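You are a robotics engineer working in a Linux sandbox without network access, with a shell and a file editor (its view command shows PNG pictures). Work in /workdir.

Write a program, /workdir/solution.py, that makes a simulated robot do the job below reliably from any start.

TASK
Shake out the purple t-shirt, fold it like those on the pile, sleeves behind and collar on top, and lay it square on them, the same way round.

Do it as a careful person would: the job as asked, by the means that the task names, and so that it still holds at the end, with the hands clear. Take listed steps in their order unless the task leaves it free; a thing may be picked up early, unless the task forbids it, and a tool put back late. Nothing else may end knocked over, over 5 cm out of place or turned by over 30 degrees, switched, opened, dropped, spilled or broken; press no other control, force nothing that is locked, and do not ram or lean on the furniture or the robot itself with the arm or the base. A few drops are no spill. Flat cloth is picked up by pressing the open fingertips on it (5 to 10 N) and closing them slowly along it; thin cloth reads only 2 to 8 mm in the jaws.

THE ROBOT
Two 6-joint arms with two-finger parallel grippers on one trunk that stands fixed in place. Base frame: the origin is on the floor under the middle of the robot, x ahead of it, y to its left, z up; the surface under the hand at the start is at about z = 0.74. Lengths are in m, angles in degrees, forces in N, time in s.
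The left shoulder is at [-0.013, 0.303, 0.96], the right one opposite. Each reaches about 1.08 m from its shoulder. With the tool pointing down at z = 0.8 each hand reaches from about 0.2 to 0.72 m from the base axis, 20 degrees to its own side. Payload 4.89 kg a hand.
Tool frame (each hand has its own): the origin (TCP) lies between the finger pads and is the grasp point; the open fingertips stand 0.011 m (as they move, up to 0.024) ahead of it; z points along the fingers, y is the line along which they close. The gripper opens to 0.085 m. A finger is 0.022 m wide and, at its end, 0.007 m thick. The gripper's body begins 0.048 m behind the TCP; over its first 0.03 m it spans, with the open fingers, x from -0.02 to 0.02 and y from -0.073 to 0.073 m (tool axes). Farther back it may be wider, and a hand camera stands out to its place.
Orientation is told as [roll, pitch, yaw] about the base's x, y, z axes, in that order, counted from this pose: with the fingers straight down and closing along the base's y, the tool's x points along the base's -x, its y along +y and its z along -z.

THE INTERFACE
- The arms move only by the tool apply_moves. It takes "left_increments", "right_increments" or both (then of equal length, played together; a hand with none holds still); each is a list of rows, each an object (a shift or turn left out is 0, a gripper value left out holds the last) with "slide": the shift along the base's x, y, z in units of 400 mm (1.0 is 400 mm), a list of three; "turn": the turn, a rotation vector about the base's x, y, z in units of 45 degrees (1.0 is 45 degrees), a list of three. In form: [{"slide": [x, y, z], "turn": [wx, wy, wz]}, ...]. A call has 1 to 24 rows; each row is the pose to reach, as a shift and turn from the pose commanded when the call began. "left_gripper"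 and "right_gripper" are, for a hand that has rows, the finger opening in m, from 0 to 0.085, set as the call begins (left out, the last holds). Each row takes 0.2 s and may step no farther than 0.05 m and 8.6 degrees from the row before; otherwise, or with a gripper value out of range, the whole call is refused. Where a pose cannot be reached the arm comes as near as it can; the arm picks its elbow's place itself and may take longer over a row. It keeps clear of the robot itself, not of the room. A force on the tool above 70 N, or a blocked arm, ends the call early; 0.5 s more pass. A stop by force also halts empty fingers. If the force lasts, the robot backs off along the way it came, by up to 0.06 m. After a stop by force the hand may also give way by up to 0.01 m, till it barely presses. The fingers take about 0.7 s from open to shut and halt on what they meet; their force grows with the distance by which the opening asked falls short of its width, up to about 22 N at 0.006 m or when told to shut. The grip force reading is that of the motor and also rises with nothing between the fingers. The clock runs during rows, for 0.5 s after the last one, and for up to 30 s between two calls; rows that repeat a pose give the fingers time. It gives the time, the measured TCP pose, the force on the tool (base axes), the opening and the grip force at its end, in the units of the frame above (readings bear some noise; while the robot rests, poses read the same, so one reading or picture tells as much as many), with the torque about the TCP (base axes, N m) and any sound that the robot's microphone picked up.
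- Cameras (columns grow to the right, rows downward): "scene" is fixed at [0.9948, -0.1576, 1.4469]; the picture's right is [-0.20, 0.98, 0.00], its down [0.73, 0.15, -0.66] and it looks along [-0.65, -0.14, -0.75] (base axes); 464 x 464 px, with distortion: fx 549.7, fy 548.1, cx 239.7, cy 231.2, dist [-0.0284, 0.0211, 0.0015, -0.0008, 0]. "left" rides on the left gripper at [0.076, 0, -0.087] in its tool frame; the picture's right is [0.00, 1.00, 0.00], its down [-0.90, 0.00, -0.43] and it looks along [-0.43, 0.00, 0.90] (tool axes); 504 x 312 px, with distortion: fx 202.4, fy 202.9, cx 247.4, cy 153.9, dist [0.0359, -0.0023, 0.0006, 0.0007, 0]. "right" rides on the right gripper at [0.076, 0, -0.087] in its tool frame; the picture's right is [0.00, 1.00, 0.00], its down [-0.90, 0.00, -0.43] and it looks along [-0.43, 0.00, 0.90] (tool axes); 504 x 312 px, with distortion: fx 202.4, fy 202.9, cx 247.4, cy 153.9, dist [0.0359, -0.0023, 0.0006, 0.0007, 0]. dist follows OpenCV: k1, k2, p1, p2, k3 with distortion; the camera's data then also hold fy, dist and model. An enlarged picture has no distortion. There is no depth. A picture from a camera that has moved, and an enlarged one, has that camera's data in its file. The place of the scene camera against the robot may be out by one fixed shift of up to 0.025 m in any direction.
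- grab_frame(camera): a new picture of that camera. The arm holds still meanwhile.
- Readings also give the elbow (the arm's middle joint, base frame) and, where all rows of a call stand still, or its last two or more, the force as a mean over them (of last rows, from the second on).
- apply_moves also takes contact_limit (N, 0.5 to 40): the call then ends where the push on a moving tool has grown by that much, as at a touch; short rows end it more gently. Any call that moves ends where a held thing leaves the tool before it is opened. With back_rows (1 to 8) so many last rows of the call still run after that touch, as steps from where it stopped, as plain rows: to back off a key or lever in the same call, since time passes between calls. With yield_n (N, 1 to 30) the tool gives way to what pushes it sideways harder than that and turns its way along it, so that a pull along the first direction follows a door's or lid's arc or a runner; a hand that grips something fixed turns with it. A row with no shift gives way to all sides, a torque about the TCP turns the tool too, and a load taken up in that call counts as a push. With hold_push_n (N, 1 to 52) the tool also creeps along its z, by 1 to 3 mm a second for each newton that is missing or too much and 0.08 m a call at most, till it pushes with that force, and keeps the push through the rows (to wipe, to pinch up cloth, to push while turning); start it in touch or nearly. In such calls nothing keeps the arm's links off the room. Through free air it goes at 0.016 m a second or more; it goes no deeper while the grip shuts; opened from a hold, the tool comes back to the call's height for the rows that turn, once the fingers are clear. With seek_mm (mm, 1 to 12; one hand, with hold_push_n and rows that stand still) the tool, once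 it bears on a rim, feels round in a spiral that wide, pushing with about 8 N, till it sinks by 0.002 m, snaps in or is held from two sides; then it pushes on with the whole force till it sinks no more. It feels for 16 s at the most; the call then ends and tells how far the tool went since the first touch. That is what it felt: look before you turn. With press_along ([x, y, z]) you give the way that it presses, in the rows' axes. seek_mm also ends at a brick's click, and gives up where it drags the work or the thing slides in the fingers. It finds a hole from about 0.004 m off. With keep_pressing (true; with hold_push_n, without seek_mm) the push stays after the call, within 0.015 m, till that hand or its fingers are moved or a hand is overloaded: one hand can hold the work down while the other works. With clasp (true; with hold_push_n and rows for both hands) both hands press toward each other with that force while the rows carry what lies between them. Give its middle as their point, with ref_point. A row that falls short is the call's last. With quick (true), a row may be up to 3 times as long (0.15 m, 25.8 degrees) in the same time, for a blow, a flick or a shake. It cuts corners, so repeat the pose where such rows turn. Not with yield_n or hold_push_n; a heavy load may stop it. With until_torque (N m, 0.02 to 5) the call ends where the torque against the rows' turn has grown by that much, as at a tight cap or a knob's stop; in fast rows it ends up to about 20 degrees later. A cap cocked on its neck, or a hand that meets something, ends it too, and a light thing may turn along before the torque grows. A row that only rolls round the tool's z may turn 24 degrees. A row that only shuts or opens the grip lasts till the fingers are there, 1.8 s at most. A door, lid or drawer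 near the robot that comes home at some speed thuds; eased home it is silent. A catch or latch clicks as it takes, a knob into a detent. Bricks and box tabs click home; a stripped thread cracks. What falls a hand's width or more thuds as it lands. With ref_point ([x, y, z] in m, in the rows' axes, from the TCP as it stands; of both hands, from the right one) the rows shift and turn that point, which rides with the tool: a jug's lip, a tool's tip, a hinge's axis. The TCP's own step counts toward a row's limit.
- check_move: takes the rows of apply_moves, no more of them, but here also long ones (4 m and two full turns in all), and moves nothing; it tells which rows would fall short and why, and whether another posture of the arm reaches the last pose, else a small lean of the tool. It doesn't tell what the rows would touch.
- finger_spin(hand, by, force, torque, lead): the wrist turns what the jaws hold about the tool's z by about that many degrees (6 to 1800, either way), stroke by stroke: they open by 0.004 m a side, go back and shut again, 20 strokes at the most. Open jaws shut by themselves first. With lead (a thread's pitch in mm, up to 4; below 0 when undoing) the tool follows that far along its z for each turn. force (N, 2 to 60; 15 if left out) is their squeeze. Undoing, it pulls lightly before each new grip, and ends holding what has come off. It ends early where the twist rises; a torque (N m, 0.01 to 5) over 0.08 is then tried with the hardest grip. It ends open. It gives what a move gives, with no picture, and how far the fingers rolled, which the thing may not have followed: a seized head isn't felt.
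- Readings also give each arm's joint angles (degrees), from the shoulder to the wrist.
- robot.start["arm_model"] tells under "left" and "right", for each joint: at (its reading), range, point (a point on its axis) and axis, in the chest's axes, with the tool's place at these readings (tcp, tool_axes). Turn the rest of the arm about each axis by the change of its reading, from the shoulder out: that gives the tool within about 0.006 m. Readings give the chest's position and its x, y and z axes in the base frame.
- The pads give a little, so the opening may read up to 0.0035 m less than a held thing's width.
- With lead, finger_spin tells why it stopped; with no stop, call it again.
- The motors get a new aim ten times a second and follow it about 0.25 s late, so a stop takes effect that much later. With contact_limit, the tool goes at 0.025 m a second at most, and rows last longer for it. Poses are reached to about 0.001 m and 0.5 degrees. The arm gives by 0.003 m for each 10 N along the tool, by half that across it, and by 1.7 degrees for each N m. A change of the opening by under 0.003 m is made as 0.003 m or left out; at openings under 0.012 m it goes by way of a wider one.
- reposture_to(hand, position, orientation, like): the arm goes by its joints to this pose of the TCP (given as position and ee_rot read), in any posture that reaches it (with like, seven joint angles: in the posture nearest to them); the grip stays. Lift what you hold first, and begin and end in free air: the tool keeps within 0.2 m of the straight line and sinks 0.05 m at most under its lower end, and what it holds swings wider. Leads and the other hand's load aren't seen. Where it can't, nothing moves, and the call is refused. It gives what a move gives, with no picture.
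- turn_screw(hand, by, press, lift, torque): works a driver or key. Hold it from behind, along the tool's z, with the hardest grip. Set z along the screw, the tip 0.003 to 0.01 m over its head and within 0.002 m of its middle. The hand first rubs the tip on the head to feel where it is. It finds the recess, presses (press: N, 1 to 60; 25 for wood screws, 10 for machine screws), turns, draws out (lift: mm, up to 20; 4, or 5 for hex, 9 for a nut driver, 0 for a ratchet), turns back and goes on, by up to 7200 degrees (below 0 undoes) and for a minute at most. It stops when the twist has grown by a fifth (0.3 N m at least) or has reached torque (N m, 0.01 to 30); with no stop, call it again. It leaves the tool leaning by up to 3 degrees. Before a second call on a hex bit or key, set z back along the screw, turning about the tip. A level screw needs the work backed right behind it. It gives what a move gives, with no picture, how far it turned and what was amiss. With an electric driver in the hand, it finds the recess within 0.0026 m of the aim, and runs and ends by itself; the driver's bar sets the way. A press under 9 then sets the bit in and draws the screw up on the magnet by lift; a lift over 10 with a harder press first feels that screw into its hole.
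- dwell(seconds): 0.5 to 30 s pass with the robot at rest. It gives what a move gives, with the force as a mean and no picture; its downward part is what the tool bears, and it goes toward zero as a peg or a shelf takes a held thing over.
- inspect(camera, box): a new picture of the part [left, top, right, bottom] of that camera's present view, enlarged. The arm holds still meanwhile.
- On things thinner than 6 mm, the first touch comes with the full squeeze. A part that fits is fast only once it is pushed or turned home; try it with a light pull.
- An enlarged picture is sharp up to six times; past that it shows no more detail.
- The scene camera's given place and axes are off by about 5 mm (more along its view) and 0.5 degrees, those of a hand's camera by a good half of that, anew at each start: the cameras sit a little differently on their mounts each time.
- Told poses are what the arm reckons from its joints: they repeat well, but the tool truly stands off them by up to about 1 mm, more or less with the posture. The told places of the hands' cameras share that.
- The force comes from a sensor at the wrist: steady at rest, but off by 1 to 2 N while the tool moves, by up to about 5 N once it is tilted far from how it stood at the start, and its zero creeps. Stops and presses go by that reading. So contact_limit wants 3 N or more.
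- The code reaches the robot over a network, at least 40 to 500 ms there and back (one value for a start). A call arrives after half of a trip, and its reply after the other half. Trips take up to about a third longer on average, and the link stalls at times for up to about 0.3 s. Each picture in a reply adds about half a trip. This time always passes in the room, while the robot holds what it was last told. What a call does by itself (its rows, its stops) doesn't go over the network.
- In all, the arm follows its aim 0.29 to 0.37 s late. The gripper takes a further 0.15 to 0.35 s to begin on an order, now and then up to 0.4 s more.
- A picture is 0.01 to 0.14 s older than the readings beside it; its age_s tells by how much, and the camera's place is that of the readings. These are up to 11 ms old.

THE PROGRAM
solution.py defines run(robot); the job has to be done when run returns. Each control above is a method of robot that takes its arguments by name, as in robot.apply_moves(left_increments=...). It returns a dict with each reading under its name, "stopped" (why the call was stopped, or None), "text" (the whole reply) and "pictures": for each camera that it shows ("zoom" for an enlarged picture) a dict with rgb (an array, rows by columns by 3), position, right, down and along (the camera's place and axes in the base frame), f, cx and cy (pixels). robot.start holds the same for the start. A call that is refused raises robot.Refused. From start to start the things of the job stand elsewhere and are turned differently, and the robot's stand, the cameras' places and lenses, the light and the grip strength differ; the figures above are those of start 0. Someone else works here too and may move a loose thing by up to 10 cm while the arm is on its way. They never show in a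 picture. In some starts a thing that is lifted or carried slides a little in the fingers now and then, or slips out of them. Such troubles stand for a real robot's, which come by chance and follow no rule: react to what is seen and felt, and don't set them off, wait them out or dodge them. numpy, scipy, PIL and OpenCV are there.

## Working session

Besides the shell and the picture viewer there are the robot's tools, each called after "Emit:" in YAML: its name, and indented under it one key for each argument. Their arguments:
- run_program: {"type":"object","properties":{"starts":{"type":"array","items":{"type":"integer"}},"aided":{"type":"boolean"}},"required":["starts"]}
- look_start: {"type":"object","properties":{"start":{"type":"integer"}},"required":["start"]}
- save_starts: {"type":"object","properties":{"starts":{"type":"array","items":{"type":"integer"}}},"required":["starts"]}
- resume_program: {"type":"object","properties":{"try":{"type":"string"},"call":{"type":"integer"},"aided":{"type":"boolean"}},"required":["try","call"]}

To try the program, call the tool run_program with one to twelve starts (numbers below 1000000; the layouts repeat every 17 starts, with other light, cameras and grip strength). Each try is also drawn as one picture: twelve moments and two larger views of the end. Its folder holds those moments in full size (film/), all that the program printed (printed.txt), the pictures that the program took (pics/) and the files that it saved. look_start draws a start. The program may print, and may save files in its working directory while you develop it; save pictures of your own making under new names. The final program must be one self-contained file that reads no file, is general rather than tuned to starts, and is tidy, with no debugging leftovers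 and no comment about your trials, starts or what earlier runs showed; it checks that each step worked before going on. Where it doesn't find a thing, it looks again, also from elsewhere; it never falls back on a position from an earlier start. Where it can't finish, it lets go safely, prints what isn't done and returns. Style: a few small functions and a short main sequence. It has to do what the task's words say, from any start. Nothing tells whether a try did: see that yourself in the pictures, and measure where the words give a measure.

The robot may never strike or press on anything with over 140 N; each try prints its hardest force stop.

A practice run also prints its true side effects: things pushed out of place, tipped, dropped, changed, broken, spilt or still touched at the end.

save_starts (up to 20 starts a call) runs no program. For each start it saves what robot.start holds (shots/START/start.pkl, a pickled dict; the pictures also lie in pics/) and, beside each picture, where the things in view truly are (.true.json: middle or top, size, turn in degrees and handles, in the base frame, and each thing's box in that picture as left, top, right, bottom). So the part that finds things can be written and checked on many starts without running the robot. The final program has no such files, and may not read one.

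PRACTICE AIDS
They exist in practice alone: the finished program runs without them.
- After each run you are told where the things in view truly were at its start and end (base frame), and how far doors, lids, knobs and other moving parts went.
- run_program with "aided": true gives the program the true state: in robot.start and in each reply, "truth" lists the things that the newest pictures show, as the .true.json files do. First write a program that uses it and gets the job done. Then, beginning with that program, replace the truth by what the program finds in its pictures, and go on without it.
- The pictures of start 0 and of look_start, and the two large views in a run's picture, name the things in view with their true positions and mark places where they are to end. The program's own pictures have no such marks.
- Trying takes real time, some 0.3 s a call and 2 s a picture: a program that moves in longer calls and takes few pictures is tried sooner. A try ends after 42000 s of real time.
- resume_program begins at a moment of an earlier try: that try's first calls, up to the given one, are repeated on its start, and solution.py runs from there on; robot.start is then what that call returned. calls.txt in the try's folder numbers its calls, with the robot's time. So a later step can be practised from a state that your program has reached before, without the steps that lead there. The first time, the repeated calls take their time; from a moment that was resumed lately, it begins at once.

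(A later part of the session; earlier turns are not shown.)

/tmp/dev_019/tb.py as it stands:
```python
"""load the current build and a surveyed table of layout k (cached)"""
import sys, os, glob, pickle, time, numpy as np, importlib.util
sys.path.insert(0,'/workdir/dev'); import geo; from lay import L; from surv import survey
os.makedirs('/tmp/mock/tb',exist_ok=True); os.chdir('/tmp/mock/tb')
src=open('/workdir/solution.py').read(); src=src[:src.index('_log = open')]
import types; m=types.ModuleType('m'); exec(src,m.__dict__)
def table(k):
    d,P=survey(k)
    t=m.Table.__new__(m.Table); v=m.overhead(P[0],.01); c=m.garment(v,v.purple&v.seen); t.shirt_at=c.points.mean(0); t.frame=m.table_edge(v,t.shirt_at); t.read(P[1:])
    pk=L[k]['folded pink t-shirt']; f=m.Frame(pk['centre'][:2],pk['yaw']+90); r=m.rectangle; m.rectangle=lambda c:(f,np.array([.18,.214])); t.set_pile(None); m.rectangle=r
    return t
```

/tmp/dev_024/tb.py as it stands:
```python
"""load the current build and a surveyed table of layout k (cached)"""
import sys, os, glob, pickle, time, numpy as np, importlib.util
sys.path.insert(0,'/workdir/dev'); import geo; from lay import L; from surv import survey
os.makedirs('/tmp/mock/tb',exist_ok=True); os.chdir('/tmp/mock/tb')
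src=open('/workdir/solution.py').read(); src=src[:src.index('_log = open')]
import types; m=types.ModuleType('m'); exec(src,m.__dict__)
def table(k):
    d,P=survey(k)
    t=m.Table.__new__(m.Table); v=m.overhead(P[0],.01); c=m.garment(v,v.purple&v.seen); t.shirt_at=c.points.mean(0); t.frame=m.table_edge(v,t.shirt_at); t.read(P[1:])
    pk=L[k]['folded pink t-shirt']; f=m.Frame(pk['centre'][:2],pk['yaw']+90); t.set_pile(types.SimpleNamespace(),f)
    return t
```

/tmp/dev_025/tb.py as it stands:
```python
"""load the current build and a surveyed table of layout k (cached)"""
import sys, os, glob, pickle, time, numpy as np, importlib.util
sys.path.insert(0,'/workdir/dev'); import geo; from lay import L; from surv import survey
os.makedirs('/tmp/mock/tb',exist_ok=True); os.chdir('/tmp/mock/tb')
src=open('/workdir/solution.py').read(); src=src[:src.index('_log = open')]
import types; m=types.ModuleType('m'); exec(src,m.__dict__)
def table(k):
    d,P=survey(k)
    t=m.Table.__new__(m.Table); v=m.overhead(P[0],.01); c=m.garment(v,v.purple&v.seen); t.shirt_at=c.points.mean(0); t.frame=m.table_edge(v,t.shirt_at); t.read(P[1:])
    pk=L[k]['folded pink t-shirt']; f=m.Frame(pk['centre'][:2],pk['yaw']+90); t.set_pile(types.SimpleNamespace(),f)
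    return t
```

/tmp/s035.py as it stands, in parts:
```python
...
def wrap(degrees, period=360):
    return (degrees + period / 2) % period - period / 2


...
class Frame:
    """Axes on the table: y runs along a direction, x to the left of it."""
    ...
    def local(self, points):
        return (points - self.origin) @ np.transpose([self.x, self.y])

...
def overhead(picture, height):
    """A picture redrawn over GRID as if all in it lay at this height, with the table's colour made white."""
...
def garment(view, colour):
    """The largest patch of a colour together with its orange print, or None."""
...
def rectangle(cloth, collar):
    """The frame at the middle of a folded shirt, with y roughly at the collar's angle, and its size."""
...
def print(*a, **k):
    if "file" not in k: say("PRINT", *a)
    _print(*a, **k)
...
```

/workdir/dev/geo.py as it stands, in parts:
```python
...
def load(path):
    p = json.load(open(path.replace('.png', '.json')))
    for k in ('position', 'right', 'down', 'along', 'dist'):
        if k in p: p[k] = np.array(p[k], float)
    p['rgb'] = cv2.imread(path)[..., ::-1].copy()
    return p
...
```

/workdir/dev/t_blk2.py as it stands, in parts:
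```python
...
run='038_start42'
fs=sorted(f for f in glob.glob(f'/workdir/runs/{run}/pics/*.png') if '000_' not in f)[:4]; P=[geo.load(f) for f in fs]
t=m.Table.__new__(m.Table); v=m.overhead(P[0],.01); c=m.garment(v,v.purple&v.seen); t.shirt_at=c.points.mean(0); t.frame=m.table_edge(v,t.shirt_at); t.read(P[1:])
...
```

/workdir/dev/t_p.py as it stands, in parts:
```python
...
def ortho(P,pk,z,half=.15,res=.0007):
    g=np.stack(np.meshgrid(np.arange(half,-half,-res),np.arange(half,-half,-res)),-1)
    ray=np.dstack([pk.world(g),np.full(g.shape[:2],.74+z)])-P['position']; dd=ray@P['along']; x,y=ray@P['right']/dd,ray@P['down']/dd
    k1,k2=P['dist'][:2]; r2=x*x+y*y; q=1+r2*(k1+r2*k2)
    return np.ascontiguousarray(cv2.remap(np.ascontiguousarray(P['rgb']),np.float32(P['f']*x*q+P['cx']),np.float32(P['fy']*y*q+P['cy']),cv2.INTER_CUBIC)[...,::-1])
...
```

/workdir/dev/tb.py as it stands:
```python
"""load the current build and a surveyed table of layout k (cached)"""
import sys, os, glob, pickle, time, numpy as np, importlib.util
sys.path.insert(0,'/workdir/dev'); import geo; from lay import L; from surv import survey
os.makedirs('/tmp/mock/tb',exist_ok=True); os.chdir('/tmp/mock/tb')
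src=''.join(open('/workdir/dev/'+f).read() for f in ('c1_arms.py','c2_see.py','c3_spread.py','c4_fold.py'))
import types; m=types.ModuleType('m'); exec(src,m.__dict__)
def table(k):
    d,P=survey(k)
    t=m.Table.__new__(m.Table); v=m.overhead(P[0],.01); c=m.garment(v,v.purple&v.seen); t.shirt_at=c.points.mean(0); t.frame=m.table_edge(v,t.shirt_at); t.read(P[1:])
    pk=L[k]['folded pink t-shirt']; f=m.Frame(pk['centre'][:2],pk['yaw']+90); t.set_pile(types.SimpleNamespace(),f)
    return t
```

Emit:
run_program:
  starts: [312,313,314,315,316,317,318,319,320,321,322,323]
  aided: false

```text
start 312: the program ran to its end; ended at 400 s after 149 calls; force stops 0; side effects: none; picture: runs/039_start312/film.png
truly, at the start (base frame, m): purple t-shirt middle [0.696, -0.25, 0.772], its own corners (two of the hem, then the upper outer ends) [[0.636, -0.199, 0.741], [0.693, -0.243, 0.741], [0.661, -0.354, 0.741], [0.711, -0.158, 0.741]], the middle of its top edge [0.739, -0.327, 0.745], 20% lying open; folded pink t-shirt middle [0.38, -0.522, 0.771], turned -121.0 degrees; folded yellow t-shirt middle [0.384, -0.524, 0.75], turned -122.0 degrees
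truly, at the end (base frame, m): purple t-shirt middle [0.361, -0.507, 0.798], its own corners (two of the hem, then the upper outer ends) [[0.437, -0.505, 0.784], [0.411, -0.611, 0.785], [0.407, -0.487, 0.815], [0.39, -0.516, 0.79]], the middle of its top edge [0.46, -0.561, 0.783], 26% lying open; folded pink t-shirt middle [0.38, -0.522, 0.771], turned -121.0 degrees; folded yellow t-shirt middle [0.384, -0.524, 0.75], turned -122.0 degrees

start 313: the program ran to its end; ended at 363 s after 144 calls; force stops 0; side effects: none; picture: runs/039_start313/film.png
truly, at the start (base frame, m): purple t-shirt middle [0.666, 0.242, 0.775], its own corners (two of the hem, then the upper outer ends) [[0.659, 0.198, 0.741], [0.639, 0.248, 0.742], [0.657, 0.357, 0.741], [0.724, 0.202, 0.741]], the middle of its top edge [0.667, 0.271, 0.796], 19% lying open; folded pink t-shirt middle [0.668, -0.132, 0.771], turned -75.0 degrees; washing tub middle [0.638, 0.634, 0.782], turned -99.0 degrees; folded yellow t-shirt middle [0.673, -0.131, 0.75], turned -76.0 degrees
truly, at the end (base frame, m): purple t-shirt middle [0.644, -0.151, 0.796], its own corners (two of the hem, then the upper outer ends) [[0.718, -0.074, 0.788], [0.724, -0.151, 0.787], [0.677, -0.189, 0.799], [0.652, -0.132, 0.792]], the middle of its top edge [0.755, -0.117, 0.783], 27% lying open; washing tub middle [0.638, 0.634, 0.782], turned -99.0 degrees

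start 314: the program ran to its end; ended at 422 s after 157 calls; force stops 0; side effects: none; picture: runs/039_start314/film.png
truly, at the start (base frame, m): purple t-shirt middle [0.677, -0.331, 0.772], its own corners (two of the hem, then the upper outer ends) [[0.738, -0.382, 0.741], [0.68, -0.338, 0.741], [0.713, -0.227, 0.741], [0.663, -0.423, 0.741]], the middle of its top edge [0.635, -0.254, 0.745], 20% lying open; folded pink t-shirt middle [0.412, -0.58, 0.771], turned -113.0 degrees; folded yellow t-shirt middle [0.412, -0.586, 0.75], turned -114.0 degrees
truly, at the end (base frame, m): purple t-shirt middle [0.396, -0.567, 0.796], its own corners (two of the hem, then the upper outer ends) [[0.475, -0.562, 0.783], [0.441, -0.662, 0.792], [0.455, -0.534, 0.81], [0.397, -0.586, 0.786]], the middle of its top edge [0.509, -0.621, 0.783], 28% lying open; folded pink t-shirt middle [0.415, -0.578, 0.771], turned -114.0 degrees; folded yellow t-shirt middle [0.416, -0.582, 0.75], turned -115.0 degrees

start 315: the program ran to its end; ended at 483 s after 170 calls; force stops 0; side effects: none; picture: runs/039_start315/film.png
truly, at the start (base frame, m): purple t-shirt middle [0.677, -0.331, 0.772], its own corners (two of the hem, then the upper outer ends) [[0.738, -0.382, 0.741], [0.68, -0.338, 0.741], [0.713, -0.227, 0.741], [0.663, -0.423, 0.741]], the middle of its top edge [0.635, -0.254, 0.745], 20% lying open; folded pink t-shirt middle [0.452, -0.6, 0.771], turned -121.0 degrees; folded yellow t-shirt middle [0.456, -0.602, 0.75], turned -122.0 degrees
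truly, at the end (base frame, m): purple t-shirt middle [0.458, -0.602, 0.797], its own corners (two of the hem, then the upper outer ends) [[0.596, -0.588, 0.794], [0.503, -0.671, 0.795], [0.462, -0.632, 0.794], [0.484, -0.603, 0.788]], the middle of its top edge [0.566, -0.636, 0.783], 26% lying open; folded pink t-shirt middle [0.467, -0.606, 0.771], turned -114.0 degrees; folded yellow t-shirt middle [0.469, -0.61, 0.75], turned -115.0 degrees

start 316: the program ran to its end; ended at 879 s after 292 calls; force stops 0; side effects: none; picture: runs/039_start316/film.png
truly, at the start (base frame, m): purple t-shirt middle [0.719, 0.215, 0.772], its own corners (two of the hem, then the upper outer ends) [[0.64, 0.209, 0.741], [0.712, 0.218, 0.741], [0.768, 0.116, 0.741], [0.664, 0.291, 0.741]], the middle of its top edge [0.803, 0.191, 0.745], 20% lying open; washing tub middle [0.735, 0.61, 0.782], turned -99.0 degrees; folded pink t-shirt middle [0.748, -0.168, 0.771], turned -75.0 degrees; folded yellow t-shirt middle [0.753, -0.167, 0.75], turned -76.0 degrees
truly, at the end (base frame, m): purple t-shirt middle [0.737, -0.182, 0.798], its own corners (two of the hem, then the upper outer ends) [[0.824, -0.126, 0.786], [0.803, -0.224, 0.795], [0.8, -0.198, 0.797], [0.79, -0.176, 0.812]], the middle of its top edge [0.85, -0.161, 0.783], 25% lying open
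Starting over: the folded shirt is not of the pile's shape

start 317: the program ran to its end; ended at 1109 s after 427 calls; force stops 0; side effects: none; picture: runs/039_start317/film.png
truly, at the start (base frame, m): purple t-shirt middle [0.731, -0.281, 0.775], its own corners (two of the hem, then the upper outer ends) [[0.767, -0.255, 0.741], [0.746, -0.305, 0.742], [0.656, -0.37, 0.741], [0.718, -0.212, 0.741]], the middle of its top edge [0.71, -0.302, 0.796], 18% lying open; folded pink t-shirt middle [0.447, -0.571, 0.771], turned -147.0 degrees; folded yellow t-shirt middle [0.44, -0.579, 0.75], turned -148.0 degrees
truly, at the end (base frame, m): purple t-shirt middle [0.424, -0.57, 0.795], its own corners (two of the hem, then the upper outer ends) [[0.512, -0.61, 0.783], [0.396, -0.665, 0.784], [0.465, -0.61, 0.802], [0.4, -0.619, 0.792]], the middle of its top edge [0.496, -0.671, 0.783], 29% lying open; folded pink t-shirt middle [0.437, -0.585, 0.771], turned -149.0 degrees; folded yellow t-shirt middle [0.421, -0.595, 0.75], turned -151.0 degrees
Starting over: the shirt on the pile is ragged

start 318: the program ran to its end; ended at 492 s after 185 calls; force stops 0; side effects: none; picture: runs/039_start318/film.png
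truly, at the start (base frame, m): purple t-shirt middle [0.731, -0.281, 0.775], its own corners (two of the hem, then the upper outer ends) [[0.767, -0.255, 0.741], [0.746, -0.305, 0.742], [0.656, -0.37, 0.741], [0.718, -0.212, 0.741]], the middle of its top edge [0.71, -0.302, 0.796], 18% lying open; folded pink t-shirt middle [0.477, -0.58, 0.771], turned -113.0 degrees; folded yellow t-shirt middle [0.476, -0.586, 0.75], turned -114.0 degrees
truly, at the end (base frame, m): purple t-shirt middle [0.465, -0.567, 0.797], its own corners (two of the hem, then the upper outer ends) [[0.528, -0.543, 0.785], [0.51, -0.68, 0.783], [0.521, -0.632, 0.787], [0.481, -0.555, 0.795]], the middle of its top edge [0.579, -0.597, 0.784], 28% lying open; folded pink t-shirt middle [0.48, -0.578, 0.771], turned -111.0 degrees; folded yellow t-shirt middle [0.48, -0.583, 0.75], turned -112.0 degrees

start 319: the program ran to its end; ended at 470 s after 175 calls; force stops 0; side effects: none; picture: runs/039_start319/film.png
truly, at the start (base frame, m): purple t-shirt middle [0.696, -0.321, 0.772], its own corners (two of the hem, then the upper outer ends) [[0.636, -0.269, 0.741], [0.693, -0.314, 0.741], [0.661, -0.425, 0.741], [0.711, -0.228, 0.741]], the middle of its top edge [0.739, -0.397, 0.745], 20% lying open; folded pink t-shirt middle [0.454, -0.589, 0.771], turned -115.0 degrees; folded yellow t-shirt middle [0.456, -0.593, 0.75], turned -116.0 degrees
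truly, at the end (base frame, m): purple t-shirt middle [0.435, -0.572, 0.796], its own corners (two of the hem, then the upper outer ends) [[0.505, -0.578, 0.783], [0.46, -0.671, 0.79], [0.457, -0.562, 0.798], [0.484, -0.608, 0.795]], the middle of its top edge [0.54, -0.644, 0.783], 30% lying open; folded pink t-shirt middle [0.453, -0.584, 0.771], turned -119.0 degrees; folded yellow t-shirt middle [0.457, -0.586, 0.75], turned -120.0 degrees

start 320: the program ran to its end; ended at 566 s after 222 calls; force stops 0; side effects: none; picture: runs/039_start320/film.png
truly, at the start (base frame, m): purple t-shirt middle [0.696, -0.321, 0.772], its own corners (two of the hem, then the upper outer ends) [[0.636, -0.269, 0.741], [0.693, -0.314, 0.741], [0.661, -0.425, 0.741], [0.711, -0.228, 0.741]], the middle of its top edge [0.739, -0.397, 0.745], 20% lying open; folded pink t-shirt middle [0.405, -0.557, 0.771], turned -134.0 degrees; folded yellow t-shirt middle [0.405, -0.562, 0.75], turned -135.0 degrees
truly, at the end (base frame, m): purple t-shirt middle [0.388, -0.549, 0.798], its own corners (two of the hem, then the upper outer ends) [[0.507, -0.544, 0.79], [0.398, -0.627, 0.785], [0.375, -0.579, 0.789], [0.417, -0.561, 0.799]], the middle of its top edge [0.472, -0.654, 0.783], 27% lying open; folded pink t-shirt middle [0.405, -0.559, 0.771], turned -133.0 degrees; folded yellow t-shirt middle [0.406, -0.564, 0.75], turned -134.0 degrees

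start 321: the program ran to its end; ended at 337 s after 132 calls; force stops 0; side effects: none; picture: runs/039_start321/film.png
truly, at the start (base frame, m): purple t-shirt middle [0.616, 0.142, 0.775], its own corners (two of the hem, then the upper outer ends) [[0.609, 0.098, 0.741], [0.589, 0.148, 0.742], [0.607, 0.257, 0.741], [0.674, 0.102, 0.741]], the middle of its top edge [0.617, 0.171, 0.796], 19% lying open; washing tub middle [0.586, 0.518, 0.782], turned -91.0 degrees; folded pink t-shirt middle [0.621, -0.225, 0.771], turned -115.0 degrees; folded yellow t-shirt middle [0.62, -0.225, 0.75], turned -116.0 degrees
truly, at the end (base frame, m): purple t-shirt middle [0.622, -0.224, 0.799], its own corners (two of the hem, then the upper outer ends) [[0.733, -0.231, 0.784], [0.655, -0.307, 0.783], [0.612, -0.268, 0.805], [0.686, -0.196, 0.806]], the middle of its top edge [0.718, -0.284, 0.783], 26% lying open; washing tub middle [0.586, 0.518, 0.782], turned -91.0 degrees; folded pink t-shirt middle [0.63, -0.232, 0.771], turned -121.0 degrees; folded yellow t-shirt middle [0.626, -0.232, 0.75], turned -121.0 degrees

start 322: the program ran to its end; ended at 1175 s after 438 calls; force stops 0; side effects: none; picture: runs/039_start322/film.png
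truly, at the start (base frame, m): purple t-shirt middle [0.713, -0.229, 0.775], its own corners (two of the hem, then the upper outer ends) [[0.677, -0.255, 0.741], [0.698, -0.206, 0.742], [0.788, -0.141, 0.741], [0.726, -0.298, 0.741]], the middle of its top edge [0.734, -0.208, 0.796], 19% lying open; folded pink t-shirt middle [0.463, -0.52, 0.771], turned -105.0 degrees; folded yellow t-shirt middle [0.461, -0.527, 0.75], turned -107.0 degrees
truly, at the end (base frame, m): purple t-shirt middle [0.453, -0.514, 0.795], its own corners (two of the hem, then the upper outer ends) [[0.553, -0.5, 0.786], [0.509, -0.633, 0.785], [0.509, -0.512, 0.798], [0.469, -0.525, 0.792]], the middle of its top edge [0.548, -0.567, 0.783], 28% lying open; folded pink t-shirt middle [0.459, -0.515, 0.771], turned -114.0 degrees; folded yellow t-shirt middle [0.461, -0.518, 0.75], turned -115.0 degrees
Starting over: the shirt on the pile is not showing its collar in the middle

start 323: the program ran to its end; ended at 1893 s after 655 calls; force stops 0; side effects: none; picture: runs/039_start323/film.png
truly, at the start (base frame, m): purple t-shirt middle [0.731, -0.352, 0.775], its own corners (two of the hem, then the upper outer ends) [[0.767, -0.326, 0.741], [0.746, -0.375, 0.742], [0.656, -0.44, 0.741], [0.718, -0.283, 0.741]], the middle of its top edge [0.71, -0.372, 0.796], 18% lying open; folded pink t-shirt middle [0.453, -0.656, 0.771], turned -153.0 degrees; folded yellow t-shirt middle [0.45, -0.659, 0.75], turned -154.0 degrees
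truly, at the end (base frame, m): purple t-shirt middle [0.758, -0.334, 0.756], its own corners (two of the hem, then the upper outer ends) [[0.863, -0.291, 0.761], [0.812, -0.244, 0.76], [0.772, -0.299, 0.752], [0.775, -0.338, 0.775]], the middle of its top edge [0.84, -0.263, 0.742], 24% lying open; folded pink t-shirt middle [0.453, -0.657, 0.771], turned -153.0 degrees; folded yellow t-shirt middle [0.449, -0.66, 0.75], turned -154.0 degrees
Starting over: the folded shirt could not be laid on the pile
Starting over: the folded shirt could not be laid on the pile
Starting over: the folded shirt could not be laid on the pile
Not done: the folded shirt could not be laid on the pile
```

```bash
cd /workdir; ls runs/039_start312 runs/039_start312/film; for s in 312 313 314 315 316 317 318 319 320 321 322 323; do echo "== $s: $(ls runs/039_start$s/pics/*.png | wc -l) $(tail -2 runs/039_start$s/printed.txt | tr '\n' '|' | cut -c1-200)"; done; cat dev/t_cmp.py; cat dev/t_p.py
```

```text
runs/039_start312:
calls.txt
film
film.png
pics
printed.txt
solution.py

runs/039_start312/film:
00_0s.png
01_46s.png
02_63s.png
03_81s.png
04_102s.png
05_131s.png
06_164s.png
07_200s.png
08_236s.png
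09_293s.png
10_346s.png
11_400s.png
== 312: 23 
== 313: 24 
== 314: 25 
== 315: 27 
== 316: 37 Starting over: the folded shirt is not of the pile's shape|
== 317: 49 Starting over: the shirt on the pile is ragged|
== 318: 27 
== 319: 26 
== 320: 30 
== 321: 23 
== 322: 56 Starting over: the shirt on the pile is not showing its collar in the middle|
== 323: 77 Starting over: the folded shirt could not be laid on the pile|Not done: the folded shirt could not be laid on the pile|
import tb
from tb import *
if sys.argv[1]=='old': exec(''.join(open('/workdir/keep/dev_038/'+f).read() for f in ('c1_arms.py','c2_see.py','c3_spread.py','c4_fold.py')),m.__dict__)
for k in map(int,sys.argv[2:]):
    t=table(k)
    for side in (1,-1):
        P=m.folding_places(t,side); o=[]
        for c,f in P[:3]:
            ok=[m.plan_half_fold(t,m.Frame(f.world(d),f.angle),m.mirrored([[0.071,dep]]),m.LENGTH) is not None for dep in (.012,.03) for d in m.mirrored([[0.015,0],[0.015,-0.03]])]
            o.append(f"{c:4.0f} {(100*t.frame.local(f.origin)).round().astype(int).tolist()} {m.wrap(f.angle-t.frame.angle):.0f} "+''.join('x.'[b] for b in ok))
        print(k,'%+d'%side,sys.argv[1],' | '.join(o),flush=True)
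"""show pinch spots on the picture taken at a call"""
from tb import *
import cv2,re
def pic(d,call):
    d=f'/workdir/runs/{d}/'; pics=[p for p in sorted(glob.glob(d+'pics/*.png'),key=lambda p:int(os.path.basename(p).split('_')[0])) if not os.path.basename(p).startswith('000')]
    grabs=[int(l.split()[0]) for l in open(d+'calls.txt') if 'grab_frame' in l]; return geo.load(pics[grabs.index(call)])
def ortho(P,pk,z,half=.15,res=.0007):
    g=np.stack(np.meshgrid(np.arange(half,-half,-res),np.arange(half,-half,-res)),-1)
    ray=np.dstack([pk.world(g),np.full(g.shape[:2],.74+z)])-P['position']; dd=ray@P['along']; x,y=ray@P['right']/dd,ray@P['down']/dd
    k1,k2=P['dist'][:2]; r2=x*x+y*y; q=1+r2*(k1+r2*k2)
    return np.ascontiguousarray(cv2.remap(np.ascontiguousarray(P['rgb']),np.float32(P['f']*x*q+P['cx']),np.float32(P['fy']*y*q+P['cy']),cv2.INTER_CUBIC)[...,::-1])
if __name__=='__main__':
  ims=[]
  for d in sorted(glob.glob('/workdir/runs/034_*')):
    Ls=open(d+'/log.txt').read().split('\n'); on=False
    for l in Ls:
        a=list(map(float,re.findall(r'-?\d+\.?\d*',l.split('{')[0])))
        if re.search(r'\d (\w+) call',l): on='lay_on_pile' in l or 'push_pile' in l
        if 'see purple' in l: call=int(l.split()[5])
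        if on and '  rect' in l and abs(a[4]-a[5])>0 and 'see pink' not in prev: pk=m.Frame(a[1:3],a[3])
        if on and re.search(r'(left|right) closing',l): S=(S if 'closing' in prev else [])+[(l.split()[1],a[3:8])]
        if on and '  pinch' in l:
            P=pic(os.path.basename(d),call); im=ortho(P,pk,.014); w=re.findall(r"'(\w+)', ([\d.]+)",l)
            for h,p in S:
                q=(.15-pk.local(np.array(p[:2])))/.0007; e=(.15-pk.local(np.array(p[:2])+np.array(p[3:5])/1000))/.0007
                cv2.circle(im,tuple(map(int,q)),4,(0,255,0),-1); cv2.line(im,tuple(map(int,q)),tuple(map(int,e)),(0,255,255),1); cv2.putText(im,f'{h[0]} {dict(w)[h]}',(int(q[0])-40,int(q[1])+60),0,.6,(0,0,255),2)
            c=(.15-pk.local(P['position'][:2])); cv2.putText(im,f'{d[-2:]} {a[0]} cam{pk.local(P["position"][:2]).round(2)}',(3,16),0,.6,(0,0,255),2); ims.append(cv2.resize(im,(330,330)))
        prev=l
  cv2.imwrite('/workdir/v/a.png',np.vstack([np.hstack((ims+[0*ims[0]]*6)[i:i+6]) for i in range(0,len(ims),6)]))
```

View /workdir/runs/039_start323/film.png

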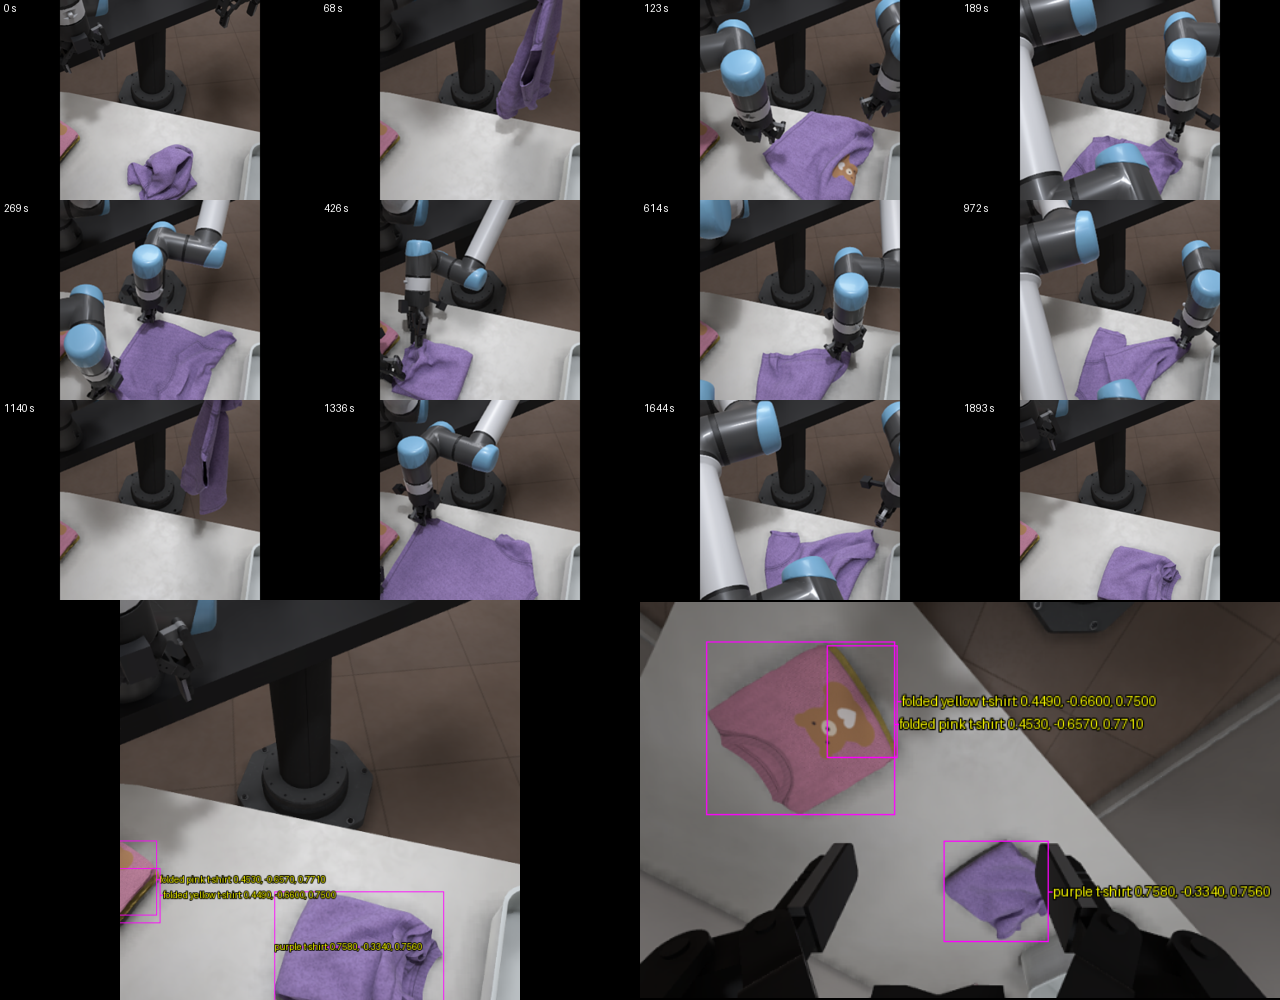

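```bash
cd /workdir; cat > dev/t_end.py <<'E'
from t_p import *
END={312:(.380,-.522,-121),313:(.668,-.132,-75),314:(.415,-.578,-114),315:(.467,-.606,-114),316:(.748,-.168,-75),317:(.437,-.585,-149),318:(.48,-.578,-111),319:(.453,-.584,-119),320:(.405,-.559,-133),321:(.63,-.232,-121),322:(.459,-.515,-114)}
ims=[]
for s,(x,y,a) in END.items():
    d=f'/workdir/runs/039_start{s}/'; pics=sorted(glob.glob(d+'pics/*.png'),key=lambda p:int(os.path.basename(p).split('_')[0]))
    P=next(p for p in map(geo.load,pics[::-1]) if p['position'][2]>1.15)
    fr=m.Frame([x,y],a+90); im=ortho(P,fr,.055,.16,.00085)
    v=m.overhead(P,.057); c=m.garment(v,v.purple&v.seen); r,size=m.rectangle(c,fr.angle)
    cv2.putText(im,f'{s} {size[0]*100:.1f}x{size[1]*100:.1f} {m.wrap(r.angle-fr.angle):+.0f}deg',(3,18),0,.6,(0,0,255),2); ims.append(im)
    print(s,size.round(3),fr.local(r.origin).round(3),round(m.wrap(r.angle-fr.angle)))
ims.append(0*ims[0])
cv2.imwrite('/workdir/v/a.png',np.vstack([np.hstack(ims[i:i+4]) for i in range(0,12,4)]))
b=[cv2.imread(f'/workdir/runs/039_start{s}/film.png')[600:,640:] for s in END]; b.append(0*b[0])
cv2.imwrite('/workdir/v/b.png',np.vstack([np.hstack(b[i:i+3]) for i in range(0,12,3)]))
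E
cd dev; python3 t_end.py
```

```text
312 [0.168 0.214] [-0.003 -0.019] 1
313 [0.173 0.213] [-0.014 -0.026] 2
314 [0.173 0.223] [ 0.002 -0.013] 1
315 [0.175 0.212] [-0.001 -0.004] -4
316 [0.165 0.214] [-0.02  -0.011] -5
317 [0.191 0.218] [-0.004 -0.009] -1
318 [0.195 0.211] [-0.    -0.014] 0
319 [0.189 0.225] [ 0.003 -0.012] -1
320 [0.173 0.224] [-0.003 -0.003] -3
321 [0.174 0.213] [ 0.    -0.003] -1
322 [0.197 0.212] [-0.001 -0.004] 2
```

View /workdir/v/a.png

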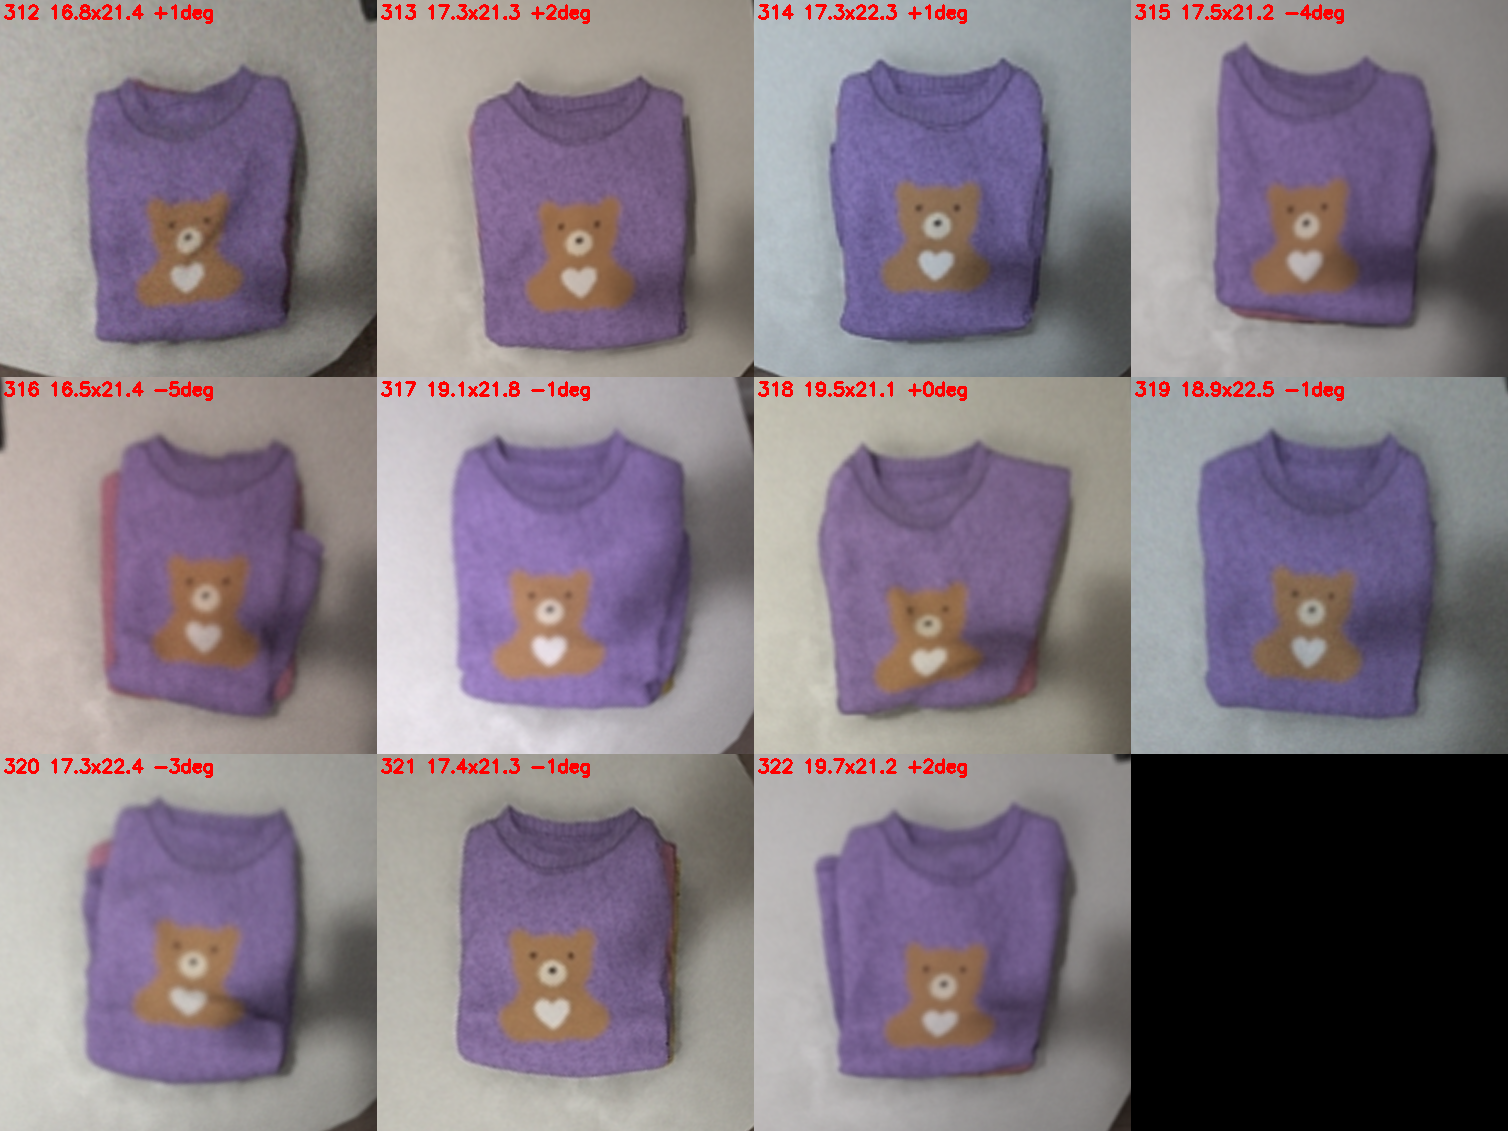

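```bash
cd /workdir; cat > dev/t_chain.py <<'E'
"""all hand pictures of a run in which the purple shirt is a strip or a package, rectified"""
from t_p import *
def chain(run):
    d=f'/workdir/runs/{run}/'; pics=[p for p in sorted(glob.glob(d+'pics/*.png'),key=lambda p:int(os.path.basename(p).split('_')[0])) if not os.path.basename(p).startswith('000')]
    grabs=[l.split()[:3] for l in open(d+'calls.txt') if 'grab_frame' in l]; out=[]
    for p,g in zip(pics,grabs):
        P=geo.load(p); hz=P['position'][2]
        z=.057 if hz<1.27 else .012
        v=m.overhead(P,z); c=m.garment(v,v.purple&v.seen)
        out.append((os.path.basename(p),g,P,z,c))
    return out
if __name__=='__main__':
    rows=[]
    for s in sys.argv[1:]:
        ims=[]
        for name,g,P,z,c in chain(f'039_start{s}')[4:]:
            if c is None or not c.whole or P['position'][2]<1.15: continue
            ctr,sz,turn=cv2.minAreaRect(np.float32(c.outline))
            if min(sz)>.26 or c.area/np.prod(sz)<.74: continue
            a=turn+90*(sz[0]>sz[1]); im=ortho(P,m.Frame(ctr,a),z,.25,.0019)[:,42:-42].copy()
            cv2.putText(im,f'{s} {name[:3]} {min(sz)*100:.0f}x{max(sz)*100:.0f}',(2,12),0,.45,(0,0,255),1); ims.append(im)
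        rows+= [np.hstack((ims+[0*ims[0]]*10)[i:i+10]) for i in range(0,len(ims),10)]
    cv2.imwrite(os.environ.get('OUT','/workdir/v/a.png'),np.vstack(rows))
E
cd dev; export OMP_NUM_THREADS=1; (OUT=/workdir/v/a.png python3 t_chain.py 316 318 322 317 & OUT=/workdir/v/b.png python3 t_chain.py 323 312 319 320 321; wait); head -3 ../runs/039_start323/calls.txt | cut -c1-200
```

```text
1 2.7 s apply_moves
2 3.0 s grab_frame
3 5.5 s apply_moves
```

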